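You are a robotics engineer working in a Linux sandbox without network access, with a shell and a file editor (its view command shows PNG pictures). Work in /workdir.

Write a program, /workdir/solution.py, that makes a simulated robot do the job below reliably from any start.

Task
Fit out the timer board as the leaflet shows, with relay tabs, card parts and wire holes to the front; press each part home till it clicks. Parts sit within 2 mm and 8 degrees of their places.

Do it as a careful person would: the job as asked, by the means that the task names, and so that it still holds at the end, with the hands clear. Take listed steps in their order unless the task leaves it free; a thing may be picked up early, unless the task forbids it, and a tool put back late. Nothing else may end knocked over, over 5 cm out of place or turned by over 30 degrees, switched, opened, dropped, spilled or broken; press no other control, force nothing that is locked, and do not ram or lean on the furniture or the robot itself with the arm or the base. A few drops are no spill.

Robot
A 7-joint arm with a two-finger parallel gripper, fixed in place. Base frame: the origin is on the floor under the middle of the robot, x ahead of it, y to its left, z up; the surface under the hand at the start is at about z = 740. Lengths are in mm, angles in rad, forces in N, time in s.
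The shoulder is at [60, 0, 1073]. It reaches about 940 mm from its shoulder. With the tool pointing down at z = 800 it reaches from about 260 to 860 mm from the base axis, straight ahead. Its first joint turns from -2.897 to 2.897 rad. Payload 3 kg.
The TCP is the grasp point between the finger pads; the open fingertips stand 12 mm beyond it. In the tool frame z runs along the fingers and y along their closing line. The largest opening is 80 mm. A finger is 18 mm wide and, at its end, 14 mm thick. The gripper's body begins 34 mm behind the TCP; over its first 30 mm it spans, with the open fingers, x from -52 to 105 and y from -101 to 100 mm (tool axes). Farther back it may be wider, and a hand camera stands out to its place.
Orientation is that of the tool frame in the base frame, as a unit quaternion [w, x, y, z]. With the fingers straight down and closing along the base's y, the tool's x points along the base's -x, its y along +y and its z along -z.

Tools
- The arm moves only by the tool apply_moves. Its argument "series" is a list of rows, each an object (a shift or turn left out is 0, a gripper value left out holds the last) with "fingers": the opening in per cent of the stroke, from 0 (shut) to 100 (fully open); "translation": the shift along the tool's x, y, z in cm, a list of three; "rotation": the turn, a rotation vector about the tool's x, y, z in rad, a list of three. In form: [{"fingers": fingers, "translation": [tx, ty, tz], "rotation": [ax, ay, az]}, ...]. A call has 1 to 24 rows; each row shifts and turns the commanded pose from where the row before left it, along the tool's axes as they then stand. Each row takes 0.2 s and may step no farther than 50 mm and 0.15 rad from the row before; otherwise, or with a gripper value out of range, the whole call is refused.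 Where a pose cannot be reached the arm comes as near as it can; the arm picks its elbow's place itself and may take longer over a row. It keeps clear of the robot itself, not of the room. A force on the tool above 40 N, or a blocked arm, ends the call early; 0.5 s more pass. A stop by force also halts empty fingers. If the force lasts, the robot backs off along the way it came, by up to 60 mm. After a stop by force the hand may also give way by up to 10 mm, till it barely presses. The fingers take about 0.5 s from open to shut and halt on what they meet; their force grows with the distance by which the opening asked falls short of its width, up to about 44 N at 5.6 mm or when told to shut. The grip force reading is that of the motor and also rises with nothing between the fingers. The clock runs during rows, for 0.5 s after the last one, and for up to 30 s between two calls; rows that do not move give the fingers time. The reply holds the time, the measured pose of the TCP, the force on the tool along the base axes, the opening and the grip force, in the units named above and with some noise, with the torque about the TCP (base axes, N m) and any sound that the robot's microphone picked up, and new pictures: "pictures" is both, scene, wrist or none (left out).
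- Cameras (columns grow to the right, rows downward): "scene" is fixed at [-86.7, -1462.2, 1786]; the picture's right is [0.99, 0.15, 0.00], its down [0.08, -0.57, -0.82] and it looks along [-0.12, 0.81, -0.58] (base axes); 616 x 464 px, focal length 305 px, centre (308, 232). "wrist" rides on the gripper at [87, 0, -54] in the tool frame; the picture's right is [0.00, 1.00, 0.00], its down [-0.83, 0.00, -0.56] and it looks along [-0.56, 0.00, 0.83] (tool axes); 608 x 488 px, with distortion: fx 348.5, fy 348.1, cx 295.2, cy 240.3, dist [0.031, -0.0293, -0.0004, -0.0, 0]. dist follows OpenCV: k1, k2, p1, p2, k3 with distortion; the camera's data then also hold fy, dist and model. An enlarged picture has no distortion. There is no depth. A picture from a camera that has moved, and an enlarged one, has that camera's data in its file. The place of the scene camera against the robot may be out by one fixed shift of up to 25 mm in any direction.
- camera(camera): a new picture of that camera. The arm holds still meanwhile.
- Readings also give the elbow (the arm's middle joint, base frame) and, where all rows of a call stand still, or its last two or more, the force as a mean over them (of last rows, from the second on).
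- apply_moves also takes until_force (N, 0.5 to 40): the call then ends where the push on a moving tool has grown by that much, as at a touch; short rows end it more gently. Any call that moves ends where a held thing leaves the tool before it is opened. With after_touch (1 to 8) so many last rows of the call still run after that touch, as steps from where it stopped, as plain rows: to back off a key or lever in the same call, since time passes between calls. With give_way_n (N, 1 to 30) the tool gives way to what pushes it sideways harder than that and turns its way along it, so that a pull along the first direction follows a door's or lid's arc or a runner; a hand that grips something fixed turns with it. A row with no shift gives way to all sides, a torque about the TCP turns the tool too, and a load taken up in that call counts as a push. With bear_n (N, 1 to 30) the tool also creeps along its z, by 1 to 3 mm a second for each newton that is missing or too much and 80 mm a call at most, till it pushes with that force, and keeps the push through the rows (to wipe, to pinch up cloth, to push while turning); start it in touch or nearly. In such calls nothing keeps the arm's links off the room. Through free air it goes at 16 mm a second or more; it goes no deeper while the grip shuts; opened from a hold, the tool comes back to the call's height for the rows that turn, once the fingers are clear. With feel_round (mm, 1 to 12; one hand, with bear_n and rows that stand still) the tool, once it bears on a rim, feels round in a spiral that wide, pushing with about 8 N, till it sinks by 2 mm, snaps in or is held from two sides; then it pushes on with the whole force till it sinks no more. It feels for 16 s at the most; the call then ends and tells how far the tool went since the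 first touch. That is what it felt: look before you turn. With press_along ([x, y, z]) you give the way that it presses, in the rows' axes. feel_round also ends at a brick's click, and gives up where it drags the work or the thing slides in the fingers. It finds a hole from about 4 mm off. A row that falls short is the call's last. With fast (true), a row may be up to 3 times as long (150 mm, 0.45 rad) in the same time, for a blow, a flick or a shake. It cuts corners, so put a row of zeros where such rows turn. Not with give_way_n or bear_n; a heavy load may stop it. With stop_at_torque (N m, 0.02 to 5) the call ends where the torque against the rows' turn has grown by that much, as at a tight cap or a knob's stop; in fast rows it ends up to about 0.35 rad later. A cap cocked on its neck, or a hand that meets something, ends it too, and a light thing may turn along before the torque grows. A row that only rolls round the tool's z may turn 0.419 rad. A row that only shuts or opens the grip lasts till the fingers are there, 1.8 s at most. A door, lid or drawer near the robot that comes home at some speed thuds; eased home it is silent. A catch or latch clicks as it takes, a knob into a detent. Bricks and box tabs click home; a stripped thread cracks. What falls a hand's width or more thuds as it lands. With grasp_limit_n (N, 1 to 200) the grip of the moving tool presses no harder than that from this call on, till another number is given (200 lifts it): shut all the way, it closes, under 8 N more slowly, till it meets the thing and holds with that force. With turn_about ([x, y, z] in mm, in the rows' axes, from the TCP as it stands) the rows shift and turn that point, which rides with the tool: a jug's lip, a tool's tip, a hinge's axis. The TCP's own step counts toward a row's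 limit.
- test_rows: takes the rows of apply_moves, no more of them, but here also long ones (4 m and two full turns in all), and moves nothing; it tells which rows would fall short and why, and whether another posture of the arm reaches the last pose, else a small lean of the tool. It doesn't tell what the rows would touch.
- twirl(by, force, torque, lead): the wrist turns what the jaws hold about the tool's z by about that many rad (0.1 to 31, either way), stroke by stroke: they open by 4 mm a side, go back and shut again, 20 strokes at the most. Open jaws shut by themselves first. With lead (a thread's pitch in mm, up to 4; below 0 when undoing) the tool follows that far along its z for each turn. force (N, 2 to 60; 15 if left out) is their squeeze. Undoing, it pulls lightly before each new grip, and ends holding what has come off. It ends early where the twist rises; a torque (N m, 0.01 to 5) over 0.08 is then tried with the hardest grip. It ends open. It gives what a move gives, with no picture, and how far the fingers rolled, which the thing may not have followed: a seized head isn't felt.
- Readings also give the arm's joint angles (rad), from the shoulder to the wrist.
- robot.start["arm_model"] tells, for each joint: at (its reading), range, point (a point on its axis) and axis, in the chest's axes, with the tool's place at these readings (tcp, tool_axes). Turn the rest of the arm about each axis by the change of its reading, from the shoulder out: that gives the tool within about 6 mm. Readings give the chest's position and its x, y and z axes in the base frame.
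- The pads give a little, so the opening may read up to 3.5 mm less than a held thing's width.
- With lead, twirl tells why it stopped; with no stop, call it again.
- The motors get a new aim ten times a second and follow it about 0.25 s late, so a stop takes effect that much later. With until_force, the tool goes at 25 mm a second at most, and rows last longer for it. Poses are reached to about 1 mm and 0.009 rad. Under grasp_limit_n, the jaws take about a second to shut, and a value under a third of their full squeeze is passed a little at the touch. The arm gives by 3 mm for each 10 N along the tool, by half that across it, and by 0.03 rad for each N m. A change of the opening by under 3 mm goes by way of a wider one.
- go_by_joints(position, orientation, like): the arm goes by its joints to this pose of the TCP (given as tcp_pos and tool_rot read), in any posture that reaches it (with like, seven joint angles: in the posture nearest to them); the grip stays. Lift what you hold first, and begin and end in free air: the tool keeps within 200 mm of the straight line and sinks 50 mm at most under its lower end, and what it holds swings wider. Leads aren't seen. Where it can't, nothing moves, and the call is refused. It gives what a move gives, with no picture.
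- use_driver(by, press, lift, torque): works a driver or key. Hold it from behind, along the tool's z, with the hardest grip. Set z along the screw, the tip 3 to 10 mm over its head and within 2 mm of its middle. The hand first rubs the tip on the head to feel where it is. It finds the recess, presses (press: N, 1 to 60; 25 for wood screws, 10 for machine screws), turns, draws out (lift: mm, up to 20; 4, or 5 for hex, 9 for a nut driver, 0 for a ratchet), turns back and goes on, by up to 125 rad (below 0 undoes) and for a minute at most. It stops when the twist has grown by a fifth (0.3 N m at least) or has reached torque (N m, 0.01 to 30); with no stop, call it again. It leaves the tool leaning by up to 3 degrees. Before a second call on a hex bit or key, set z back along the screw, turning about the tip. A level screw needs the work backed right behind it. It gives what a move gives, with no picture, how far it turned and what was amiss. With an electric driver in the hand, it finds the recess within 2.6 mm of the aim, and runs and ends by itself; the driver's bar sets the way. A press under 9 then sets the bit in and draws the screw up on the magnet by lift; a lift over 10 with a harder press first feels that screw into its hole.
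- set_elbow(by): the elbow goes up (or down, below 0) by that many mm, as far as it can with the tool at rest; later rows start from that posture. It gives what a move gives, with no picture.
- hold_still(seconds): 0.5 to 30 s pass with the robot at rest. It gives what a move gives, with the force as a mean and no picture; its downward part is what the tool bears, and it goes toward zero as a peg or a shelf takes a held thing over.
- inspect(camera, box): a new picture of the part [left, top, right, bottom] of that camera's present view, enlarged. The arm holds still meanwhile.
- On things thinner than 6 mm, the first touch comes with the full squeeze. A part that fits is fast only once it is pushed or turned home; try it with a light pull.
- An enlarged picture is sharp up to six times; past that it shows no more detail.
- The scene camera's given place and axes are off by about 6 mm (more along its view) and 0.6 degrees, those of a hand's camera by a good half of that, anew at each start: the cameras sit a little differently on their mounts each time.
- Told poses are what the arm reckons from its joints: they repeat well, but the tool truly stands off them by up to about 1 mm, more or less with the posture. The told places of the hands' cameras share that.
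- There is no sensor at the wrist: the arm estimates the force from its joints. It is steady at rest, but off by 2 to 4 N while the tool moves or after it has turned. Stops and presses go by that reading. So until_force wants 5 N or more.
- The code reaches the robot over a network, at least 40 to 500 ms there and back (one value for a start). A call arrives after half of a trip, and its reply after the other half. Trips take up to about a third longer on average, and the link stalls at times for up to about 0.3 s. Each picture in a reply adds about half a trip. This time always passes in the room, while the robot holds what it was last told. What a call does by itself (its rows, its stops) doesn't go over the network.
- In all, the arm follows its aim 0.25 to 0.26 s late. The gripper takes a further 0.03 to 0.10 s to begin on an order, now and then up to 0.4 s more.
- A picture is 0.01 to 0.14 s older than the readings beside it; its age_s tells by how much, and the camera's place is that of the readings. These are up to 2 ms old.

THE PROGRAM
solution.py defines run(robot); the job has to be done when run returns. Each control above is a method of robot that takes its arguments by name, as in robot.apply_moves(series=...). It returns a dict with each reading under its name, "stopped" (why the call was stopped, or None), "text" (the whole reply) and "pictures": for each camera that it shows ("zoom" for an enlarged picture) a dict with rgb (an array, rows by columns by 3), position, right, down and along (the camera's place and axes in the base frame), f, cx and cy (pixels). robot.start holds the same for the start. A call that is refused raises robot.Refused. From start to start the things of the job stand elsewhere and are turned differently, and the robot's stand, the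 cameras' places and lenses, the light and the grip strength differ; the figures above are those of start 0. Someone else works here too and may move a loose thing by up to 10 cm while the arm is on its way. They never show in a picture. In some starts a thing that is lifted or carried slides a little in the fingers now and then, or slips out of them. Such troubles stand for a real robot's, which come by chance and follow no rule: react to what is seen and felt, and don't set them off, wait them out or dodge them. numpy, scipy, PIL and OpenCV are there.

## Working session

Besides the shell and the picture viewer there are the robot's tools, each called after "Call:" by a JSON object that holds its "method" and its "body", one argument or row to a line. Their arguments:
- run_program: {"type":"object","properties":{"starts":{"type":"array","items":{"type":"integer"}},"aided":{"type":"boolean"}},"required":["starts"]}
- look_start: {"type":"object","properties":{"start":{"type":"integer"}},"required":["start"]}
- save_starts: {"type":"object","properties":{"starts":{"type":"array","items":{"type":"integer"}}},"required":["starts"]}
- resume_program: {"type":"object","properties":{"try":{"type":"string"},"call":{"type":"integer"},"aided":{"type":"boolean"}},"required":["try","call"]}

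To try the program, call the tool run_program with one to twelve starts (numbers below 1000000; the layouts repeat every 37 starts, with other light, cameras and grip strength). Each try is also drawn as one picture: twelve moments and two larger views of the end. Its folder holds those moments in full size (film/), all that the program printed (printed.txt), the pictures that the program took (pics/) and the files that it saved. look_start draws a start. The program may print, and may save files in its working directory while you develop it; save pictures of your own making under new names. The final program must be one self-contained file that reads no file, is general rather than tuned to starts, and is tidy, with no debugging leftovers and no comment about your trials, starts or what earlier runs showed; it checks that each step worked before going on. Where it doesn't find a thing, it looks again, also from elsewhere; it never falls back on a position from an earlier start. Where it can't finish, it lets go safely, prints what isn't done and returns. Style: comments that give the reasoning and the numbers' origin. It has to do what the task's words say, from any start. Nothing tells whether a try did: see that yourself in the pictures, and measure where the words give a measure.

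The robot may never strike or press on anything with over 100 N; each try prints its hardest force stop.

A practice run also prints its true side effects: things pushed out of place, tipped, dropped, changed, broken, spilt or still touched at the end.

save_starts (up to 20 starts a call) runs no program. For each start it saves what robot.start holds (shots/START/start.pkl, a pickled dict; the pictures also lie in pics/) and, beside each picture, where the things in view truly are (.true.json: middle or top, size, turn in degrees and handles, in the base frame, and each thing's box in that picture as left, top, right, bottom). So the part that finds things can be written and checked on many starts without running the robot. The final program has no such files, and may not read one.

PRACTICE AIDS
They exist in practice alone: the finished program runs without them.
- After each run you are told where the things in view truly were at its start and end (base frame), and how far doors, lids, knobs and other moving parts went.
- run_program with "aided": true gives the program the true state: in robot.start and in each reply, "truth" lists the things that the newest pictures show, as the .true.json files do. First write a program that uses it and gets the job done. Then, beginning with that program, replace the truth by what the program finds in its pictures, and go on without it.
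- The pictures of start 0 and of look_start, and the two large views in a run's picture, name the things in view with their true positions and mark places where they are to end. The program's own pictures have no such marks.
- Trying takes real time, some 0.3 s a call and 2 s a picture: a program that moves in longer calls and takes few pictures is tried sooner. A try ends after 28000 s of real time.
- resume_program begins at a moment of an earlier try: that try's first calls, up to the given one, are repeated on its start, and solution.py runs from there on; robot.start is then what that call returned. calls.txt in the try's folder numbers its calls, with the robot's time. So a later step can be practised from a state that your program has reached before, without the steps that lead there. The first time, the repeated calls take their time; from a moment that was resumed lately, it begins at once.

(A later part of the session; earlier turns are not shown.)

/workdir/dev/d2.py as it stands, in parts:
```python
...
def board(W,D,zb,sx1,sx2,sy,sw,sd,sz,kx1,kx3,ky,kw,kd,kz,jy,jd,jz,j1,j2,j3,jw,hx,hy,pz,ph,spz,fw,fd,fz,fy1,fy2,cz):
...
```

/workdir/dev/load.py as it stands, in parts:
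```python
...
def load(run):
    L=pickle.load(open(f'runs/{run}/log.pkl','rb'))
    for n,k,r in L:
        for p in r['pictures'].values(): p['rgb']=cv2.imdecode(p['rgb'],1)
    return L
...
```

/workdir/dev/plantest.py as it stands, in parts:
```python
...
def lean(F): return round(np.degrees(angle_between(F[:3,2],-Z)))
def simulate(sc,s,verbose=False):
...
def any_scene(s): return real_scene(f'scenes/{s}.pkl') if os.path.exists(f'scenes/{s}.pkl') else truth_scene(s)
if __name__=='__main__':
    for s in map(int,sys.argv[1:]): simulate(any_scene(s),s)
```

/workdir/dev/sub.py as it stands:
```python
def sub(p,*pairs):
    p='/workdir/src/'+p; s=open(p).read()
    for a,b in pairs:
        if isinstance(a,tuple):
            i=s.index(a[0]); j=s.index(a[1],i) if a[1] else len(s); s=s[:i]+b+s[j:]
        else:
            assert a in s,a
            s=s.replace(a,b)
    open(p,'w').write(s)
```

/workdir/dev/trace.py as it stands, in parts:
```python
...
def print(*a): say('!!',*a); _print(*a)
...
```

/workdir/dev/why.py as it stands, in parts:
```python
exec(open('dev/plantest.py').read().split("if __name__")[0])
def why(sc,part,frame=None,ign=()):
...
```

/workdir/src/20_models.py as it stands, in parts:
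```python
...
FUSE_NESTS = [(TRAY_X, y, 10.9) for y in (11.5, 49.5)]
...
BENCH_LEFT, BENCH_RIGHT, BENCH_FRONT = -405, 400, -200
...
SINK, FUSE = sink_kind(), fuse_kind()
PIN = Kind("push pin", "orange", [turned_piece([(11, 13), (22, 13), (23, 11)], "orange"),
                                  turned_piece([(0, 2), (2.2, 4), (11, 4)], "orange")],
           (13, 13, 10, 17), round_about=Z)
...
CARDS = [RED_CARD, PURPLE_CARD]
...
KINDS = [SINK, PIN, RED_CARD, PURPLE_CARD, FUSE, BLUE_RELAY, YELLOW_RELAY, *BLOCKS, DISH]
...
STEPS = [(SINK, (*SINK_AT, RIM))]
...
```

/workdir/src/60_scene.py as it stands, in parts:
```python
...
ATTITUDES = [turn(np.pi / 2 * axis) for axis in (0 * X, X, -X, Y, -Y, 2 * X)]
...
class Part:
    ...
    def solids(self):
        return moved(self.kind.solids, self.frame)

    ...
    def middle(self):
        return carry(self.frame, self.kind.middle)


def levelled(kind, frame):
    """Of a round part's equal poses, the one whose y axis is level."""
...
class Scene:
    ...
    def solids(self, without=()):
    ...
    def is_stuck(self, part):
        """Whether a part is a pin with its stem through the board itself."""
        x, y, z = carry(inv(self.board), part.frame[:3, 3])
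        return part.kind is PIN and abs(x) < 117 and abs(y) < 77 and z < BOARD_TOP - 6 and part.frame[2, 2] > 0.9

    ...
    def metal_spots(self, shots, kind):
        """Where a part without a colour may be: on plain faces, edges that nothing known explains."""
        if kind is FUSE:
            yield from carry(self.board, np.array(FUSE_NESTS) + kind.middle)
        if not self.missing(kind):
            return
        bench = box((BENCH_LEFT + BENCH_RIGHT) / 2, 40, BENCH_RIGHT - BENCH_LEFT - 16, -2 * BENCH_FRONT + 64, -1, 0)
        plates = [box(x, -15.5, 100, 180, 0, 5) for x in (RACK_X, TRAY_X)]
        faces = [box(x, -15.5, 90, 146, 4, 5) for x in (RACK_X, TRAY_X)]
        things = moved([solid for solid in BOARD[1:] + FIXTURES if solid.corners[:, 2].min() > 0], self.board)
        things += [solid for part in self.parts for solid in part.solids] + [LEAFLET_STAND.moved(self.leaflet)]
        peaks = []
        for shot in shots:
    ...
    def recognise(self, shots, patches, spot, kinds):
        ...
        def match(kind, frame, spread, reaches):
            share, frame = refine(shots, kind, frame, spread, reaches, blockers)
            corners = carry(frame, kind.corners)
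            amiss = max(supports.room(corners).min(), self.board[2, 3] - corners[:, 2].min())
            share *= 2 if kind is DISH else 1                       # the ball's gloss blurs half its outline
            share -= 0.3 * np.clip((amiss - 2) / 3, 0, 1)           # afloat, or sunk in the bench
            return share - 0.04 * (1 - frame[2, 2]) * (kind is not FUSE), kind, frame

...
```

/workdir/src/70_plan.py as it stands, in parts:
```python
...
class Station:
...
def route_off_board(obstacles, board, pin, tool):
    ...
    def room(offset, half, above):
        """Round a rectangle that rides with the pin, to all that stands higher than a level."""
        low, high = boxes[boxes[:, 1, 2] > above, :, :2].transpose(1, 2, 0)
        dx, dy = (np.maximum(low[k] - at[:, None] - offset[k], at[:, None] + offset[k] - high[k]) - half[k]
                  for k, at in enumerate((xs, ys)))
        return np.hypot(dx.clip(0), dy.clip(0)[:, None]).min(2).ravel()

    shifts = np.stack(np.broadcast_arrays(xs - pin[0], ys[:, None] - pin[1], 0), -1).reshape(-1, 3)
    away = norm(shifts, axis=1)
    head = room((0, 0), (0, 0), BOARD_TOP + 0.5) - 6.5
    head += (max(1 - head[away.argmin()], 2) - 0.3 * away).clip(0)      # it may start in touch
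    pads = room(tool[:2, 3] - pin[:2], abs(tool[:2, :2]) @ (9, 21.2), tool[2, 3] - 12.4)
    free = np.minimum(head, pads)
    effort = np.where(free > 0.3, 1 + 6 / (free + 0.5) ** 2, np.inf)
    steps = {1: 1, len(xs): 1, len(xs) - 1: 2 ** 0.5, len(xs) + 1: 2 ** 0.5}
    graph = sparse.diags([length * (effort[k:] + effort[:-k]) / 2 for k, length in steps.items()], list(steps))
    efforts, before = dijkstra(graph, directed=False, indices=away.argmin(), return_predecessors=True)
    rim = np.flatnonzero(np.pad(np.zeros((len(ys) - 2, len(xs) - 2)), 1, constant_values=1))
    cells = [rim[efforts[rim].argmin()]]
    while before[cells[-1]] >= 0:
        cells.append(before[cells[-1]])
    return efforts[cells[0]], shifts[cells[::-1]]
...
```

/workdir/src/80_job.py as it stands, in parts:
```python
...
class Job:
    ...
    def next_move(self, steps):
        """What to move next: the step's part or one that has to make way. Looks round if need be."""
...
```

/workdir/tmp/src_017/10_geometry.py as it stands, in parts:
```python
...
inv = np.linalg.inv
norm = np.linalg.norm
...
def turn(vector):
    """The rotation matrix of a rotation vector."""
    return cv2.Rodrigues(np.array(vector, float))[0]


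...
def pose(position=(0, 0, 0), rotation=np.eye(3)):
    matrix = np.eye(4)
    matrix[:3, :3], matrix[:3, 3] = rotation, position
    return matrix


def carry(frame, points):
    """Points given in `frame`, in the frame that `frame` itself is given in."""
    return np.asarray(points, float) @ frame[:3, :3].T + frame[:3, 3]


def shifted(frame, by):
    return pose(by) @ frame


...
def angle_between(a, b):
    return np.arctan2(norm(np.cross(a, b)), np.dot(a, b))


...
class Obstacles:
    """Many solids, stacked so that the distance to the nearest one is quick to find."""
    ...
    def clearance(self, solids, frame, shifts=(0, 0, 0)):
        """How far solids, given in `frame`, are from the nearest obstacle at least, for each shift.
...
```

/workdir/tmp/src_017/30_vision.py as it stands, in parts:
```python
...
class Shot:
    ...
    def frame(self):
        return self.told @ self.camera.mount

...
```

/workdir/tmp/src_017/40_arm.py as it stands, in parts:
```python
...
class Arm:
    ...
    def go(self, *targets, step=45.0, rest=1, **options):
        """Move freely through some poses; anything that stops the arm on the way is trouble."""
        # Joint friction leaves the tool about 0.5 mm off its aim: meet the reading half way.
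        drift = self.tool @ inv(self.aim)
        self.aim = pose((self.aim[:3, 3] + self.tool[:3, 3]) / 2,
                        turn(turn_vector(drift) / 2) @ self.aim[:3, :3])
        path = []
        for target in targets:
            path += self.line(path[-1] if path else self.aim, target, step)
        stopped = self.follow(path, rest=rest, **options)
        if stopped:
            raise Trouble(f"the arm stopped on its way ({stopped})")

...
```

```bash
cd /workdir && sed -i 's|1 + 6 / (free + 0.5) \*\* 2|1 + 6 / (free.clip(0) + 0.5) ** 2|' src/70_plan.py && grep -H "left the tool\|slipped\|made out\|come up" runs/01*/trace.txt | sed 's/runs.//; s/.trace.txt//; s/the arm stopped on its way//; s/; the commanded.*//' | cut -c1-150; ls -d runs/01[0-9]_* | wc -l
```

```text
011_start15:[1028] !! blue relay:  (stopped in row 18: the held thing left the tool
012_start1:[119] !! push pin: it didn't come up with the hand
012_start1:[137] !! push pin: it didn't come up with the hand
012_start1:[157] !! push pin: it didn't come up with the hand
012_start1:[174] !! push pin: it didn't come up with the hand
012_start1:[199] !! push pin: it didn't come up with the hand
012_start1:[218] !! push pin: it didn't come up with the hand
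012_start1:[246] !! push pin: it didn't come up with the hand
012_start1:[265] !! push pin: it didn't come up with the hand
012_start1:[281] !! push pin: it didn't come up with the hand
012_start1:[305] !! push pin: it didn't come up with the hand
012_start1:[324] !! push pin: it didn't come up with the hand
012_start1:[348] !! push pin: it didn't come up with the hand
012_start1:[362] !! push pin: it didn't come up with the hand
012_start1:[395] !! push pin: it didn't come up with the hand
012_start15:[102] !! push pin: it didn't come up with the hand
012_start15:[115] !! push pin: it didn't come up with the hand
012_start15:[138] !! push pin: it didn't come up with the hand
012_start15:[155] !! push pin: it didn't come up with the hand
012_start15:[175] !! push pin: it didn't come up with the hand
012_start15:[191] !! push pin: it didn't come up with the hand
012_start15:[215] !! push pin: it didn't come up with the hand
012_start15:[234] !! push pin: it didn't come up with the hand
012_start15:[249] !! push pin: it didn't come up with the hand
012_start15:[270] !! push pin: it didn't come up with the hand
012_start15:[290] !! push pin: it didn't come up with the hand
012_start15:[310] !! push pin: it didn't come up with the hand
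012_start15:[329] !! push pin: it didn't come up with the hand
012_start15:[356] !! push pin: it didn't come up with the hand
012_start15:[492] !! blue relay: it didn't come up with the hand
012_start15:[508] !! blue relay: it didn't come up with the hand
012_start15:[557] !! blue relay: it didn't come up with the hand
012_start15:[575] !! blue relay: it didn't come up with the hand
012_start15:[594] !! blue relay: it didn't come up with the hand
012_start15:[609] !! blue relay: it didn't come up with the hand
012_start15:[651] !! blue relay: it didn't come up with the hand
012_start17:[103] !! push pin: it didn't come up with the hand
012_start17:[121] !! push pin: it didn't come up with the hand
012_start17:[140] !! push pin: it didn't come up with the hand
012_start17:[155] !! push pin: it didn't come up with the hand
012_start17:[174] !! push pin: it didn't come up with the hand
012_start17:[194] !! push pin: it didn't come up with the hand
012_start17:[216] !! push pin: it didn't come up with the hand
012_start17:[235] !! push pin: it didn't come up with the hand
012_start17:[247] !! push pin: it didn't come up with the hand
012_start17:[269] !! push pin: it didn't come up with the hand
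012_start17:[309] !! push pin: it didn't come up with the hand
012_start17:[323] !! push pin: it didn't come up with the hand
012_start17:[366] !! red display card: it didn't come up with the hand
012_start17:[413] !! red display card: it didn't come up with the hand
012_start17:[434] !! red display card: it didn't come up with the hand
012_start17:[449] !! red display card: it didn't come up with the hand
012_start17:[490] !! purple logic card: it didn't come up with the hand
012_start17:[508] !! purple logic card: it didn't come up with the hand
012_start17:[531] !! purple logic card: it didn't come up with the hand
012_start17:[547] !! purple logic card: it didn't come up with the hand
012_start17:[566] !! purple logic card: it didn't come up with the hand
012_start17:[582] !! purple logic card: it didn't come up with the hand
012_start17:[607] !! purple logic card: it didn't come up with the hand
012_start21:[113] !! push pin: it didn't come up with the hand
012_start21:[127] !! push pin: it didn't come up with the hand
012_start21:[143] !! push pin: it didn't come up with the hand
012_start21:[161] !! push pin: it didn't come up with the hand
012_start21:[190] !! push pin: it didn't come up with the hand
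012_start21:[216] !! push pin: it didn't come up with the hand
012_start21:[232] !! push pin: it didn't come up with the hand
012_start21:[267] !! push pin: it didn't come up with the hand
012_start21:[280] !! push pin: it didn't come up with the hand
012_start21:[301] !! push pin: it didn't come up with the hand
012_start21:[320] !! push pin: it didn't come up with the hand
012_start21:[351] !! push pin: it didn't come up with the hand
012_start21:[427] !! fuse: it didn't come up with the hand
012_start21:[450] !! fuse: it didn't come up with the hand
012_start4:[164] !! push pin: it didn't come up with the hand
012_start4:[176] !! push pin: it didn't come up with the hand
012_start4:[202] !! push pin: it didn't come up with the hand
012_start4:[232] !! push pin: it didn't come up with the hand
012_start4:[275] !! push pin: it didn't come up with the hand
012_start4:[293] !! push pin: it didn't come up with the hand
012_start4:[318] !! push pin: it didn't come up with the hand
012_start4:[337] !! push pin: it didn't come up with the hand
012_start4:[412] !! fuse: it didn't come up with the hand
012_start4:[430] !! fuse: it didn't come up with the hand
012_start4:[461] !! fuse: it didn't come up with the hand
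012_start4:[492] !! fuse: it didn't come up with the hand
012_start4:[509] !! fuse: it didn't come up with the hand
012_start4:[529] !! fuse: it didn't come up with the hand
012_start5:[123] !! push pin: it didn't come up with the hand
012_start5:[142] !! push pin: it didn't come up with the hand
012_start5:[159] !! push pin: it didn't come up with the hand
012_start5:[176] !! push pin: it didn't come up with the hand
012_start5:[200] !! push pin: it didn't come up with the hand
012_start5:[215] !! push pin: it didn't come up with the hand
012_start5:[248] !! push pin: it didn't come up with the hand
012_start5:[264] !! push pin: it didn't come up with the hand
012_start5:[280] !! push pin: it didn't come up with the hand
012_start5:[303] !! push pin: it didn't come up with the hand
012_start5:[324] !! push pin: it didn't come up with the hand
012_start5:[345] !! push pin: it didn't come up with the hand
012_start5:[361] !! push pin: it didn't come up with the hand
012_start5:[400] !! push pin: it didn't come up with the hand
012_start5:[576] !! medium terminal block: it didn't come up with the hand
012_start5:[596] !! medium terminal block: it didn't come up with the hand
012_start5:[646] !! medium terminal block: it didn't come up with the hand
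012_start5:[662] !! medium terminal block: it didn't come up with the hand
012_start5:[685] !! medium terminal block: it didn't come up with the hand
012_start5:[705] !! medium terminal block: it didn't come up with the hand
012_start5:[744] !! medium terminal block: it didn't come up with the hand
012_start6:[168] !! push pin: it didn't come up with the hand
012_start6:[185] !! push pin: it didn't come up with the hand
012_start6:[214] !! push pin: it didn't come up with the hand
012_start6:[224] !! push pin:  (stopped in row 3: the held thing left the tool
012_start6:[249] !! push pin: it didn't come up with the hand
012_start6:[265] !! push pin: it didn't come up with the hand
012_start6:[301] !! push pin: it didn't come up with the hand
012_start6:[316] !! push pin: it didn't come up with the hand
012_start6:[333] !! push pin: it didn't come up with the hand
012_start6:[361] !! push pin: it didn't come up with the hand
012_start6:[380] !! push pin: it didn't come up with the hand
012_start6:[401] !! push pin: it didn't come up with the hand
012_start6:[419] !! push pin: it didn't come up with the hand
012_start6:[451] !! push pin: it didn't come up with the hand
012_start8:[118] !! push pin: it didn't come up with the hand
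012_start8:[132] !! push pin: it didn't come up with the hand
012_start8:[151] !! push pin: it didn't come up with the hand
012_start8:[169] !! push pin: it didn't come up with the hand
012_start8:[191] !! push pin: it didn't come up with the hand
012_start8:[209] !! push pin: it didn't come up with the hand
012_start8:[234] !! push pin: it didn't come up with the hand
012_start8:[250] !! push pin: it didn't come up with the hand
012_start8:[262] !! push pin: it didn't come up with the hand
012_start8:[282] !! push pin: it didn't come up with the hand
012_start8:[298] !! push pin: it didn't come up with the hand
012_start8:[320] !! push pin: it didn't come up with the hand
012_start8:[338] !! push pin: it didn't come up with the hand
012_start8:[358] !! push pin: it didn't come up with the hand
012_start8:[549] !! medium terminal block: it didn't come up with the hand
012_start8:[569] !! medium terminal block: it didn't come up with the hand
012_start8:[608] !! medium terminal block: it didn't come up with the hand
012_start8:[648] !! medium terminal block: it didn't come up with the hand
012_start8:[663] !! medium terminal block: it didn't come up with the hand
012_start8:[698] !! medium terminal block: it didn't come up with the hand
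017_start10:[279] !! yellow relay:  (stopped in row 18: the held thing left the tool
017_start13:[298] !! blue relay:  (stopped in row 11: the held thing left the tool
017_start2:[254] !! blue relay:  (stopped in row 7: the held thing left the tool
017_start22:[226] !! blue relay: it didn't come up with the hand
017_start5:[390] !! long terminal block:  (stopped in row 23: the held thing left the tool
018_start24:[79] !! heat sink:  (stopped in row 8: the held thing left the tool
018_start25:[370] !! long terminal block:  (stopped in row 11: the held thing left the tool
018_start27:[95] !! heat sink:  (stopped in row 14: the held thing left the tool
018_start30:[275] !! blue relay:  (stopped in row 7: the held thing left the tool
018_start34:[165] !! push pin: it didn't come up with the hand
018_start36:[281] !! blue relay:  (stopped in row 3: the held thing left the tool
57
```

```bash
cd /workdir && ./build && cat > dev/snaps.py <<'E'
exec(open('dev/plantest.py').read().split("if __name__")[0])
# undisturbed plans: a snapshot before every move
for s in map(int,sys.argv[1:]):
    sc=any_scene(s); snaps=[]; nm=Job.next_move if 'nm' not in globals() else nm
    def rec(job,steps):
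        st=[(p.kind.name,p.frame.copy(),p.seated,p.stays_free) for p in job.scene.parts]; m=nm(job,steps)
        if m: snaps.append((len(steps),st,job.scene.parts.index(m.part),m.final))
        return m
    Job.next_move=rec
    simulate(sc,s); pickle.dump(snaps,open(f'scenes/snap{s}.pkl','wb'))
E
(T=1700 ./py dev/snaps.py $(seq 0 2 36) > /tmp/p0.txt 2>&1 &); T=1700 ./py dev/snaps.py $(seq 1 2 35) > /tmp/p1.txt 2>&1; sleep 20; cat /tmp/p0.txt /tmp/p1.txt | grep -v total | cut -c1-170; grep -h total /tmp/p0.txt /tmp/p1.txt | awk '{printf "%s:%s ",$1,$3}'
```

```text
0  fuse [233.  50.  12.] tilt 0 -> home  own 0.8 leans 30 30 [-3.1  0.  -5.2] 4s
4  push pin [77. 10.  8.] tilt 0 -> home SLIDE 54 [130.   6.  35.] own 0.4 leans 0 0 [ 0.   0.  26.5] 0s
6 [heat sink] long terminal block [-91.  87.   1.] tilt 1 -> [-335.  -85.   -0.] tilt 0  own 0.8 leans 9 10 [-0.  -3.9 22.3] 6s
6  heat sink [  65. -148.    1.] tilt 0 -> home  own 0.0 leans 0 0 [ 0.  0. 20.] 11s
6  push pin [-105.   43.    8.] tilt 0 -> home SLIDE 26 [-130.   33.   35.] own 1.1 leans 0 0 [ 5.   0.  26.5] 1s
8  heat sink [ 152. -130.    1.] tilt 0 -> home  own 0.0 leans 0 0 [ 0.  0. 20.] 13s
8  push pin [-54. -33.   8.] tilt 0 -> home SLIDE 77 [-130.  -32.   35.] own 0.4 leans 0 0 [ 0.   0.  26.5] 0s
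8  medium terminal block [303. 102.   0.] tilt 2 -> [  35. -130.   -0.] tilt 0  own 0.0 leans 18 20 [ 0.   2.1 21.1] 15s
10 [heat sink] short terminal block [-60. 104.   1.] tilt 1 -> [-335.  -45.   -0.] tilt 0  own 0.1 leans 9 10 [ 1.4 -0.  23.4] 4s
12 [heat sink] medium terminal block [ -0. 116.   1.] tilt 1 -> [-335.  -70.   -0.] tilt 0  own 0.1 leans 15 15 [ 0.   2.1 23.2] 7s
12  long terminal block [ 81. 111.   0.] tilt 0 -> [  80. -130.   -0.] tilt 0 ROUGH own 2.6 leans 0 0 [-0.  -0.  21.5] 7s
14  push pin [-224.  161.    0.] tilt 1 -> home  own 0.8 leans 29 30 [ 3.1  0.  27.3] 6s
14  medium terminal block [146.  41.   6.] tilt 90 -> [ 345. -145.   -0.] tilt 0  own 0.8 leans 30 60 [ 0.  10.3 18.6] 14s
18  push pin [-184.  -30.   12.] tilt 90 -> [-335.  -41.    7.] tilt 90 ROUGH own 2.0 leans 10 10 [ 9.8 -1.8 11.5] 5s
18  push pin [-335.  -41.    7.] tilt 90 -> [-346. -125.    6.] tilt 90  own 1.1 leans 25 25 [11.4  0.  13. ] 7s
18  push pin [-346. -125.    6.] tilt 90 -> [-257.  -65.   11.] tilt 0  own 1.1 leans 30 60 [ 9.8  0.  24. ] 5s
22  long terminal block [133.  -8.   6.] tilt 0 -> home  own 0.8 leans 0 0 [-0.  -5.  21.5] 2s
30  short terminal block [137. 124.   0.] tilt 1 -> home  own 1.1 leans 25 25 [-0.  -8.5 22. ] 15s
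32 [heat sink] short terminal block [-28. 101.   0.] tilt 1 -> [-110. -115.   -0.] tilt 0  own 0.4 leans 15 15 [ 0.   1.3 25. ] 21s
32  push pin [-251.  103.    0.] tilt 2 -> home  own 1.1 leans 15 15 [ 3.1  0.  28.6] 7s
34 [heat sink] medium terminal block [-62.  98.   1.] tilt 1 -> [  65. -125.   -0.] tilt 1 ROUGH own 2.3 leans 10 10 [ 0.6 -1.4 23.4] 11s
34 [heat sink] short terminal block [-157.  108.    0.] tilt 1 -> [-255. -145.   -0.] tilt 0  own 0.0 leans 15 15 [-0.  -1.6 21.3] 5s
34  push pin [ 15. -34.   8.] tilt 0 -> [-213.  -65.   11.] tilt 0 SLIDE 146 [-135.  -32.   41.] own 3.5 leans 0 0 [-5.   0.  32.5] 5s
1  push pin [34. 15.  8.] tilt 0 -> home SLIDE 96 [129.   6.  34.] own 0.9 leans 0 0 [-5.  0. 25.] 6s
3  medium terminal block [149.  90.   1.] tilt 1 -> [  35. -130.   -0.] tilt 0  own 0.1 leans 1 0 [ 0.   0.  23.5] 14s
5  heat sink [  87. -122.    0.] tilt 0 -> home  own 0.0 leans 0 0 [ 0.  0. 20.] 24s
5  push pin [-51. -32.   8.] tilt 0 -> home SLIDE 80 [-130.  -31.   35.] own 0.4 leans 0 0 [ 0.   0.  26.5] 0s
5  long terminal block [267. 134.   0.] tilt 3 -> [ 130. -130.   -0.] tilt 3 ROUGH own 2.6 leans 30 30 [ 2.  -2.  20.8] 16s
7  medium terminal block [156. -18.  12.] tilt 90 -> [-345. -145.   -0.] tilt 0  own 1.3 leans 30 60 [-11.6   0.   19.3] 13s
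9  heat sink [ 304. -151.    0.] tilt 0 -> home  own 0.1 leans 0 0 [ 0.  0. 22.] 23s
9  long terminal block [256. 141.  -0.] tilt 1 -> [ 340. -145.   -0.] tilt 1 ROUGH own 1.9 leans 20 20 [-0.5  1.9 21.2] 18s
13 [heat sink] medium terminal block [129. 109.   1.] tilt 0 -> [ 145. -120.   -0.] tilt 0  own 0.1 leans 20 20 [ 2.7 -0.  23. ] 6s
15 push pin ['[-9. -6.  8.] tilt 0'] FAIL 17
17  push pin [-45.  47.   8.] tilt 0 -> [-213.  -65.   11.] tilt 0 SLIDE 89 [-129.   31.   34.] own 1.8 leans 0 0 [-7.5  0.  25. ] 7s
17  fuse [231.  50.  11.] tilt 0 -> home  own 0.8 leans 30 30 [-3.1  0.  15.5] 2s
17  fuse [-243.   -0.    6.] tilt 2 -> [-335. -130.    1.] tilt 2 ROUGH own 2.8 leans 0 0 [-0.3 -0.  15.1] 8s
19 [heat sink] short terminal block [80. 92.  0.] tilt 1 -> [ -45. -130.   -0.] tilt 1 ROUGH own 2.6 leans 0 0 [ 0.   0.1 23.5] 18s
19  push pin [-195.  -68.    8.] tilt 93 -> [  83. -130.    6.] tilt 90  own 0.8 leans 3 0 [10.5  0.  19.5] 8s
19  push pin [  83. -130.    6.] tilt 90 -> [-257.  -65.   11.] tilt 0  own 1.1 leans 30 60 [ 9.8  0.  24. ] 5s
19  medium terminal block [302.  98.  -0.] tilt 2 -> [ 130. -130.   -0.] tilt 0  own 0.1 leans 24 25 [-0.  -3.4 22.8] 15s
19  long terminal block [125.  20.   6.] tilt 0 -> home  own 1.3 leans 0 0 [ 0.   2.5 27.5] 13s
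21  push pin [ 59. -32.   8.] tilt 0 -> home SLIDE 71 [129. -32.  34.] own 0.1 leans 0 0 [ 0.  0. 25.] 0s
23  medium terminal block [155. -78.   7.] tilt 90 -> [ 340. -145.   -0.] tilt 0  own 2.7 leans 35 55 [ -0.  -14.3  19.4] 11s
25  push pin [-20. -26.   8.] tilt 0 -> home SLIDE 110 [-129.  -32.   34.] own 0.1 leans 0 0 [ 0.  0. 25.] 1s
27  fuse [233.  12.  11.] tilt 0 -> home  own 0.8 leans 30 30 [ 3.1  0.  15.5] 2s
27  fuse [233.  50.  11.] tilt 0 -> home  own 0.8 leans 30 30 [-3.1  0.  -5.2] 2s
27  medium terminal block [301.  39.   6.] tilt 89 -> [-333.  -55.    6.] tilt 90  own 0.4 leans 1 0 [-0.  -9.5 15.5] 26s
27  medium terminal block [-333.  -55.    6.] tilt 90 -> [-350. -145.   -0.] tilt 0  own 1.4 leans 50 40 [ -0.  -10.6  20.3] 15s
29  heat sink [ 135. -124.    1.] tilt 1 -> home  own 0.0 leans 1 0 [ 0.  0. 20.] 10s
29  medium terminal block [163. 165.  -0.] tilt 1 -> [ 130. -130.   -0.] tilt 1 ROUGH own 2.2 leans 20 20 [-1.  -2.4 23.1] 11s
31  heat sink [  87. -124.   -0.] tilt 0 -> home  own 0.0 leans 0 0 [ 0.  0. 20.] 11s
31  short terminal block [203. 175.   0.] tilt 1 -> home  own 1.1 leans 56 55 [-4.9  0.  25. ] 16s
33  push pin [ 37. -14.   8.] tilt 0 -> home SLIDE 76 [ 31. -89.  34.] own 0.2 leans 0 0 [ 1.2  0.  25. ] 3s
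35  push pin [-221.  -24.   29.] tilt 180 -> [ 345. -145.   23.] tilt 180  own 0.6 leans 10 10 [1.8 0.  6.7] 19s
35  push pin [ 345. -145.   23.] tilt 180 -> [-362. -145.    6.] tilt 90  own 1.9 leans 45 45 [9.9 0.  7.1] 11s
35  push pin [-362. -145.    6.] tilt 90 -> [-257.  -65.   11.] tilt 0  own 1.1 leans 30 60 [ 9.8  0.  24. ] 6s
35  short terminal block [287.  65.   7.] tilt 91 -> [ 118. -130.    6.] tilt 90  own 3.6 leans 14 10 [ 0.  15.1 20.5] 27s
35  short terminal block [ 118. -130.    6.] tilt 90 -> [ 345. -145.   -0.] tilt 0  own 0.8 leans 35 55 [ 0.  10.  19.5] 14s
35  medium terminal block [289. 103.   1.] tilt 0 -> [ 130. -130.   -0.] tilt 0  own 0.2 leans 20 20 [-0.  -3.9 22.6] 15s
0:12 2:5 4:6 6:21 8:31 10:11 12:23 14:22 16:4 18:26 20:3 22:10 24:14 26:7 28:4 30:25 32:31 34:26 36:5 1:11 3:20 5:42 7:20 9:43 11:11 13:11 15:24 17:30 19:62 21:5 23:16 25:5 27:54 29:28 31:30 33:7 35:106 
```

```bash
cd /workdir && ./py -c "
import json
t=json.load(open('shots/17/pics/000_scene.true.json'))['things']
for x in t:
    if 'fuse' in x['name'] or 'red' in x['name']: print(x['name'],x['centre'],x['yaw'],x.get('tilt'))
" 2>&1 | tail; for d in runs/*_start17; do echo $d; grep -h "fuse" $d/trace.txt 2>/dev/null| cut -c1-200 | head -8; done; ls -la scenes/17.pkl
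```

```text
red display card [188.0, 732.0, 770.0] -45.0 4
cartridge fuse [558.0, 442.0, 756.0] -45.0 11
cartridge fuse [531.0, 415.0, 756.0] -45.0 11
red trackball ball [577.0, 277.0, 764.0] 49.0 0
runs/012_start17
[59] examine fuse [0.84] fuse [233.3  11.2  10.5] yaw -180 tilt 1
[64] examine fuse [0.82] fuse [233.1  49.2  10.4] yaw -180 tilt 1
[607] MOVE fuse own 0.8 final w 9.8 [ 3.1  0.  15.5] pick h -180 lean 31 put h -180 lean 30 cpu 2
[628] MOVE fuse own 0.8 final w 9.8 [ 3.1  0.  15.5] pick h -180 lean 31 put h -180 lean 30 cpu 1
runs/016_start17
[69] examine fuse [0.87] fuse [231.4  49.6  10.7] yaw 180 tilt 0
[80] examine fuse [0.35, 0.37, 0.38] NOTHING at [ 268.6 -142.    15. ]
[89] examine fuse [0.41, 0.59, 0.68] fuse [-242.9   -0.5    6.4] yaw -179 tilt 2
-rw-r--r-- 1 agent agent 3233 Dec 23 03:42 scenes/17.pkl
```

```bash
cd /workdir && head -24 runs/016_start17/trace.txt | cut -c1-170; echo; head -20 runs/012_start17/trace.txt | cut -c1-170
```

```text
[13] examine red [0.66] red display card [-235.2   -2.8    5.2] yaw 0 tilt 4
[17] examine orange [0.91] push pin [-100.3  114.5    0. ] yaw 62 tilt 0
[21] examine orange [0.98] push pin [-45.3  46.7   8.5] yaw -0 tilt 0
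[31] examine blue [0.57, 0.12, 0.89] blue relay [-155.4 -146.4    0.2] yaw 58 tilt 0
[35] examine blue [0.76] blue relay [-207.3 -157.5    0.1] yaw -121 tilt 0
[39] examine purple [0.68] purple logic card [-235.3   47.3    4.6] yaw 0 tilt 3
[43] examine yellow [0.76] yellow relay [ -12.6 -149.3   -0.3] yaw 118 tilt 0
[47] examine lime [0.73] long terminal block [165.2  95.   -0.5] yaw 165 tilt 0
[51] examine lime [0.81] medium terminal block [ 180.4 -140.    -0.1] yaw 107 tilt 0
[55] examine lime [0.78] short terminal block [  50.5 -107.4    0.1] yaw -163 tilt 1
[65] examine red [0.59, 0.79] dish with a ball [362.4 -52.7   1. ] yaw 39 tilt 1
[69] examine fuse [0.87] fuse [231.4  49.6  10.7] yaw 180 tilt 0
[80] examine fuse [0.35, 0.37, 0.38] NOTHING at [ 268.6 -142.    15. ]
[89] examine fuse [0.41, 0.59, 0.68] fuse [-242.9   -0.5    6.4] yaw -179 tilt 2
[93] examine heat sink [0.8] heat sink [ 263.4 -147.3   -0. ] yaw 112 tilt 0
[93] bearings [357.6 571.4 739. ] leaflet [ 25.5 148.8   0. ] yaw 0 tilt 0 parts 14 missing [] cpu 36
[93] MOVE heat sink own 0.0 final w 36 [ 0.  0. 20.] pick h 112 lean 0 put h -180 lean 0 cpu 4
[102]   picked share 0.80 [ 0.3 -0.3  0.3] gap 35.7 q [ 0.7  0.4 -0.   2.5  0.   0.3 -0.5]
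[104]   in hand [0.82, 0.82, 0.82, 0.66] [ 0.5 -0.1 -0.3] [-0.2  0.3 -0. ]
[111]   HOME board 0.69 [-0.7  0.6 -0. ] pushes 1 dz 0.1 
[111] MOVE push pin own 1.8 SLIDE to [-129.3   31.2   33.5] to [-257.   -65.1   11.2] yaw 45 tilt 0 w 13 [-7.5  0.  25. ] pick h 90 lean 0 put h 45 lean 0 cpu 7
[158]   slid True [-129.    30.8   33.5]
[159]   picked share 0.89 [ 0.5 -0.8 -0.1] gap 11.8 q [ 1.3  0.9 -0.   1.4  0.   0.8  0.5]
[161]   in hand [0.97, 0.97, 0.96, 0.78] [-0.2 -0.1  0.4] [ 0.  -1.6  0. ]

[13] examine red [0.68] red display card [-235.3   -2.6    5.3] yaw -0 tilt 4
[17] examine orange [0.92] push pin [-100.3  114.6    0.2] yaw 62 tilt 0
[21] examine orange [0.96] push pin [-45.3  46.6   8.1] yaw -58 tilt 0
[26] examine blue [0.63] blue relay [-156.4 -146.9   -0.3] yaw 58 tilt 2
[30] examine blue [0.65] blue relay [-207.6 -157.4   -0.1] yaw -121 tilt 0
[34] examine purple [0.63] purple logic card [-235.5   47.9    4.4] yaw 0 tilt 4
[38] examine yellow [0.68] yellow relay [ -12.9 -149.3   -0.3] yaw 118 tilt 0
[42] examine lime [0.81] long terminal block [165.4  94.8   0.1] yaw 165 tilt 1
[46] examine lime [0.74] medium terminal block [ 180.8 -139.6    0.5] yaw 108 tilt 0
[50] examine lime [0.7] short terminal block [  50.6 -107.2    0.2] yaw -163 tilt 0
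[54] examine red [0.96] dish with a ball [363.1 -54.8   0.6] yaw -64 tilt 3
[59] examine fuse [0.84] fuse [233.3  11.2  10.5] yaw -180 tilt 1
[64] examine fuse [0.82] fuse [233.1  49.2  10.4] yaw -180 tilt 1
[68] examine heat sink [0.93] heat sink [ 263.  -147.8   -1.2] yaw 112 tilt 0
[68] bearings [357.6 571.4 739. ] leaflet [ 25.6 149.    0. ] yaw 0 tilt 0 parts 14 missing [] cpu 24
[68] MOVE heat sink own 0.0 final w 36 [ 0.  0. 20.] pick h 112 lean 0 put h -180 lean 0 cpu 5
[77]   picked share 0.79 [ 1.  -0.4  1.5] gap 35.7 q [ 0.7  0.4 -0.   2.5  0.   0.3 -0.6]
[79]   in hand [0.78, 0.78, 0.79, 0.77] [ 0.1 -0.1 -0.2] [ 0.   0.6 -0.2]
[88]   HOME board 0.68 [-0.4  0.5  0.1] pushes 1 dz 0.2 
[88] MOVE push pin own 0.9 final w 13 [ 5.  0. 25.] pick h 152 lean 0 put h 165 lean 0 cpu 2
```

```bash
cd /workdir && cat > /tmp/e.py <<'E'
exec(open('/workdir/dev/sub.py').read())
sub('60_scene.py',
('''            amiss = max(supports.room(corners).min(), self.board[2, 3] - corners[:, 2].min())
''','''            amiss = max(supports.room(corners).min(), self.board[2, 3] - corners[:, 2].min(),
                        -supports.clearance(kind.solids[:1], frame))
'''),
("# afloat, or sunk in the bench","# afloat, or sunk in something"),
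('''        if kind is FUSE:
            yield from carry(self.board, np.array(FUSE_NESTS) + kind.middle)
''','''        if kind is FUSE:                # twice over, as a look at one nest may find the other's fuse
            yield from carry(self.board, np.array(FUSE_NESTS * 2) + kind.middle)
'''))
E
./py /tmp/e.py; ./build
./py -c "
import pickle,numpy as np
d=pickle.load(open('scenes/17.pkl','rb'))
B=d['board']; P=d['parts']
i=[i for i,(n,F) in enumerate(P) if n=='fuse']
F=P[i[0]][1].copy(); F[:3,3]-=B[:3,1]*38; P[i[1]]=('fuse',F); pickle.dump(d,open('scenes/17.pkl','wb'))
"
T=300 ./py dev/snaps.py 17 | cut -c1-150
cat > dev/mc.py <<'E'
exec(open('dev/plantest.py').read().split("if __name__")[0])
KN={k.name:k for k in KINDS}
def restore(s,snap):
    sc=any_scene(s); n,st,i,_=snap; sc.parts=[]
    for name,F,seated,free in st:
        p=Part(KN[name],F); p.seated=seated; p.stays_free=free; sc.parts.append(p)
    return sc,list(STEPS)[-n:],sc.parts[i]
def case(seed,mode):
    rng=np.random.default_rng(seed)
    while True:
        s=int(rng.integers(37))
        if s==15: continue
        snaps=pickle.load(open(f'scenes/snap{s}.pkl','rb')); sc,steps,part=restore(s,snaps[rng.integers(len(snaps))])
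        k=part.kind; low=carry(inv(sc.board),carry(part.frame,k.corners))[:,2].min()
        if k in CARDS or k is FUSE or sc.is_stuck(part): continue
        if mode=='move' and low>3: continue
        if mode=='drop' and k is PIN: continue
        ob=Obstacles([x for x in sc.solids([part]) if x.corners[:,2].max()>sc.board[2,3]+1]); goal=carry(sc.board,steps[0][1])
        for _ in range(100):
            a=rng.uniform(0,2*np.pi); F=part.frame
            if mode=='move': d=rng.uniform(28,100)*np.array([np.cos(a),np.sin(a),0]); Rm=F[:3,:3]
            else: d=(goal-part.middle)*(1,1,0)*rng.uniform(0,.8)+rng.uniform(0,40)*np.array([np.cos(a),np.sin(a),0]); Rm=turn(rng.uniform(0,7)*Z)@ATTITUDES[0 if k is SINK else rng.integers(6)]
            if k is PIN and rng.random()<.5: Rm=turn(rng.uniform(0,7)*Z)@turn(np.pi/2*X)
            F=pose(part.middle+d,Rm)@pose(-k.middle); F[2,3]+=sc.board[2,3]-carry(F,k.corners)[:,2].min()
            x,y,_=carry(inv(sc.board)@F,k.middle)
            if BENCH_LEFT+25<x<BENCH_RIGHT-25 and BENCH_FRONT+20<y<250 and ob.clearance(k.solids,F)>(6 if mode=='move' else 1):
                part.frame=levelled(k,F); part.stays_free=False; return s,sc,steps,part
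def finish(sc,steps,part):
    job=Job.__new__(Job); job.scene=sc; job.arm=sc.arm; out=[]
    while steps and not part.seated:
        for n in range(8):
            job.surveys=4; m=job.next_move(steps)
            if m is None: return out+['FAIL '+steps[0][0].name]
            if not m.final or m.grip.cost>1: out.append(('' if m.part is part else m.part.kind.name[:6]+' ')+'R'*m.grip.rough+f'{m.grip.cost:.1f}/{lean(m.start@m.grip.tool)}')
            p=m.part; p.frame=m.end
            if m.final: p.seated=True; break
            if p.kind is PIN and p.frame[2,2]>.9: p.frame=shifted(p.frame,-4*Z)
            p.frame=levelled(p.kind,p.frame); p.stays_free=False
        else: return out+['LOOP']
        steps.pop(0)
    return out
if __name__=='__main__':
    mode=sys.argv[1]
    for seed in map(int,sys.argv[2:]):
        s,sc,steps,part=case(seed,mode); t=time.time()
        d=f"{seed} L{s} {part.kind.name[:10]} {carry(inv(sc.board),part.middle).round()} tilt {np.degrees(angle_between(part.frame[:3,2],Z)):.0f} r {norm(part.middle[:2]):.0f}"
        print(d,finish(sc,steps,part),f'{time.time()-t:.0f}s',flush=True)
E
(T=560 ./py dev/mc.py move $(seq 0 2 400) > /tmp/p0.txt 2>&1 &); T=540 ./py dev/mc.py move $(seq 1 2 400) > /tmp/p1.txt 2>&1; cat /tmp/p0.txt /tmp/p1.txt | wc -l;  cat /tmp/p0.txt /tmp/p1.txt | grep -v '\[\]' | cut -c1-170
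```

```text
17  push pin [-45.  47.   8.] tilt 0 -> [-213.  -65.   11.] tilt 0 SLIDE 89 [-129.   31.   34.] own 1.8 leans 0 0 [-7.5  0.  25. ] 6s
17  fuse [231.  12.  11.] tilt 0 -> home  own 0.8 leans 30 30 [ 3.1  0.  15.5] 2s
17  fuse [231.  50.  11.] tilt 0 -> home  own 0.8 leans 30 30 [-3.1  0.  15.5] 2s
17 total 19
307
8 L23 medium ter [ 116. -100.    7.] tilt 90 r 640 ['2.1/0', '0.8/35'] 38s
16 L28 push pin [-45. 108.   6.] tilt 90 r 772 ['R2.9/0', '0.4/0', '1.1/30'] 22s
22 L34 short term [-126.  101.   11.] tilt 1 r 857 ['0.0/15', 'push p 3.5/0'] 13s
36 L14 push pin [-316.  148.    6.] tilt 90 r 772 ['1.1/30'] 5s
44 L24 push pin [-269.  178.   12.] tilt 1 r 912 ['1.1/35'] 21s
58 L18 push pin [-290. -124.    6.] tilt 90 r 542 ['0.4/0', '1.1/30'] 11s
68 L20 medium ter [318. 173.  11.] tilt 0 r 974 ['FAIL medium terminal block'] 37s
88 L18 push pin [-298.  -98.    7.] tilt 90 r 568 ['R2.0/0', '1.1/30'] 12s
112 L7 push pin [-90. 100.   6.] tilt 90 r 794 ['R2.0/0', '0.4/0', '1.1/30'] 27s
116 L8 push pin [ -68. -146.    6.] tilt 90 r 517 ['0.4/0', '1.1/30'] 14s
122 L31 short term [185. 228.  11.] tilt 1 r 916 ['FAIL short terminal block'] 11s
136 L36 push pin [ -99. -175.    6.] tilt 90 r 476 ['0.6/5', '1.1/30'] 14s
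150 L19 short term [160. 121.  11.] tilt 1 r 868 ['push p 0.8/3', 'push p 1.1/30'] 23s
170 L29 medium ter [173. 205.  12.] tilt 1 r 856 ['R2.4/22'] 6s
176 L8 medium ter [  -4. -112.   11.] tilt 0 r 563 ['0.0/0'] 14s
182 L29 push pin [-322. -122.    6.] tilt 90 r 534 ['0.4/0', '1.1/30'] 14s
184 L13 medium ter [ 85. 104.  11.] tilt 0 r 860 ['0.0/10'] 7s
196 L9 long termi [179. 120.  12.] tilt 1 r 843 ['1.8/21'] 13s
198 L14 medium ter [156.  66.   7.] tilt 90 r 739 ['1.1/30'] 15s
206 L19 medium ter [216. 128.  12.] tilt 2 r 893 ['1.4/46'] 13s
228 L24 yellow rel [ -65. -160.   21.] tilt 0 r 547 ['0.0/0'] 16s
236 L19 medium ter [215. 133.  12.] tilt 2 r 897 ['R2.5/20'] 10s
250 L14 push pin [-218.  129.    6.] tilt 90 r 738 ['R2.9/0', 'FAIL push pin'] 26s
262 L27 medium ter [-365. -145.    6.] tilt 90 r 602 ['1.4/45'] 14s
266 L14 push pin [-305.  113.    6.] tilt 90 r 736 ['0.4/0', '1.1/30'] 15s
276 L23 medium ter [ 188. -128.    7.] tilt 90 r 655 ['2.7/35'] 14s
286 L8 short term [181. 164.  11.] tilt 1 r 883 ['FAIL short terminal block'] 10s
288 L8 short term [234. 150.  11.] tilt 1 r 892 ['R2.7/14'] 11s
1 L27 long termi [308. 212.  11.] tilt 1 r 939 ['0.2/50'] 17s
3 L30 push pin [-153.   -8.    6.] tilt 90 r 650 ['0.4/0', '1.1/30'] 15s
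17 L27 medium ter [-360.   11.    6.] tilt 90 r 738 ['0.4/0', '1.8/50'] 39s
29 L34 medium ter [-112.  107.   11.] tilt 1 r 864 ['R2.3/20', 'short  0.0/15', 'push p 3.5/0'] 28s
31 L20 medium ter [282. 199.  11.] tilt 0 r 982 ['FAIL medium terminal block'] 16s
51 L14 long termi [ 72. 112.  11.] tilt 0 r 751 ['1.3/5'] 12s
65 L6 long termi [-159.   92.   11.] tilt 1 r 850 ['push p 1.1/0'] 16s
67 L20 push pin [-29. 101.   6.] tilt 90 r 811 ['0.4/0', '1.3/50'] 15s
71 L35 push pin [-365. -118.    6.] tilt 90 r 601 ['1.1/30'] 6s
75 L7 push pin [-310.   13.    6.] tilt 90 r 812 ['R2.8/0', '1.1/30'] 11s
81 L1 push pin [   6. -120.    6.] tilt 90 r 589 ['0.4/5', '1.1/30'] 14s
103 L26 push pin [-303. -130.    6.] tilt 90 r 608 ['1.1/30'] 6s
113 L10 short term [-97. 113.  11.] tilt 1 r 721 ['0.1/19'] 11s
117 L4 medium ter [172.  94.  11.] tilt 1 r 771 ['0.2/4'] 13s
151 L35 short term [357.  76.   8.] tilt 91 r 863 ['2.7/31', '0.8/35'] 36s
155 L36 short term [120. 100.  11.] tilt 1 r 708 ['1.1/15'] 17s
185 L10 push pin [-335. -158.    6.] tilt 90 r 509 ['0.4/0', '1.1/30'] 13s
217 L27 medium ter [-335. -107.    6.] tilt 90 r 621 ['1.8/50'] 14s
221 L18 push pin [-373. -106.    6.] tilt 90 r 579 ['1.3/50'] 5s
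227 L18 push pin [-351.  -73.    6.] tilt 90 r 605 ['0.4/0', '1.1/30'] 14s
229 L19 medium ter [330. 105.  12.] tilt 2 r 919 ['0.0/29'] 13s
233 L3 push pin [-168. -159.    6.] tilt 90 r 511 ['0.4/5', '1.1/30'] 14s
241 L16 push pin [-335. -162.    6.] tilt 90 r 557 ['1.1/30'] 6s
257 L27 medium ter [340.  89.   7.] tilt 89 r 841 ['0.4/1', '1.4/50'] 37s
263 L9 push pin [-323. -132.    6.] tilt 90 r 552 ['1.1/30'] 6s
271 L36 short term [71. 99. 11.] tilt 1 r 708 ['2.0/10'] 14s
273 L14 medium ter [152.  84.   7.] tilt 90 r 753 ['4.4/30'] 15s
```

```bash
cd /workdir && (T=560 ./py dev/mc.py drop $(seq 0 2 400) > /tmp/p0.txt 2>&1 &); T=560 ./py dev/mc.py drop $(seq 1 2 400) > /tmp/p1.txt 2>&1; cat /tmp/p0.txt /tmp/p1.txt | wc -l;  cat /tmp/p0.txt /tmp/p1.txt | grep -v '\[\]' | cut -c1-170
```

```text
42grep: (standard input): binary file matches
```

```bash
cd /workdir && ps aux | grep mc.py | head -3; cat /tmp/p0.txt /tmp/p1.txt | tr -d '\000' | grep -av '\[\]' | cut -c1-170
```

```text
agent     6829  0.0  0.0   4320  2636 ?        S    04:24   0:00 grep mc.py
0 L31 yellow rel [-105. -103.   11.] tilt 90 r 558 ['0.2/0', '0.2/30'] 40s
2 L22 short term [ 167. -125.    8.] tilt 90 r 640 ['2.8/40'] 16s
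4 L26 long termi [ 218. -144.    6.] tilt 90 r 557 ['1.1/30'] 15s
6 L16 long termi [150.   8.  11.] tilt 180 r 633 ['1.9/0', '0.8/60'] 82s
12 L36 long termi [299. 110.  11.] tilt 180 r 745 ['R2.8/0', 'FAIL long terminal block'] 108s
14 L5 medium ter [ 146. -107.    6.] tilt 90 r 648 ['0.4/0', '1.4/40'] 41s
16 L0 yellow rel [ -11. -162.   21.] tilt 180 r 447 ['0.4/35', '0.0/30'] 40s
20 L9 blue relay [-63. -99.  21.] tilt 180 r 564 ['0.1/0', '0.2/50', '0.0/30'] 71s
22 L34 short term [-45. 101.  11.] tilt 180 r 858 ['0.8/15', 'push p 3.5/0', '0.1/0', '1.9/45'] 76s
24 L29 yellow rel [ -11. -103.   14.] tilt 90 r 512 ['R1.6/0', '0.0/30'] 24s
28 L24 medium ter [  59. -108.   11.] tilt 180 r 609 ['1.9/35', '0.4/45'] 36s
1 L27 long termi [281.  95.   6.] tilt 90 r 821 ['2.9/35'] 17s
5 L24 short term [  28. -123.    6.] tilt 90 r 590 ['1.3/35'] 16s
7 L34 blue relay [ -55. -110.   14.] tilt 90 r 647 ['2.7/30'] 16s
9 L32 long termi [  60. -115.    6.] tilt 90 r 662 ['1.4/45'] 15s
11 L21 blue relay [-142. -108.   11.] tilt 90 r 615 ['1.1/0', '0.4/30'] 46s
13 L33 medium ter [  5. -96.  11.] tilt 90 r 629 ['0.1/30'] 15s
15 L34 yellow rel [  -4. -116.   21.] tilt 180 r 647 ['1.1/35', '0.0/30'] 41s
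19 L13 medium ter [ 125. -109.   11.] tilt 180 r 681 ['1.9/35', '0.1/35'] 37s
23 L1 blue relay [-168. -139.   11.] tilt 90 r 580 ['0.4/30'] 15s
27 L0 blue relay [-164.  -91.   11.] tilt 90 r 528 ['0.1/0', '0.2/30'] 41s
29 L34 medium ter [-43.  98.  11.] tilt 180 r 856 ['0.4/10', 'short  0.0/15', 'push p 3.5/0', '3.6/30', '0.4/45'] 58s
31 L20 medium ter [229. 137.  11.] tilt 0 r 905 ['0.7/30'] 13s
35 L34 medium ter [  56. -119.    6.] tilt 90 r 655 ['0.4/0', '1.4/45'] 35s
37 L5 blue relay [ -98. -154.   11.] tilt 90 r 553 ['0.3/35'] 12s
43 L18 blue relay [ -22. -106.   21.] tilt 180 r 579 ['0.0/0', '0.7/55', '0.4/50'] 77s
45 L27 blue relay [-137. -100.   21.] tilt 180 r 564 ['0.0/0', '0.2/55', '0.4/50'] 76s
```

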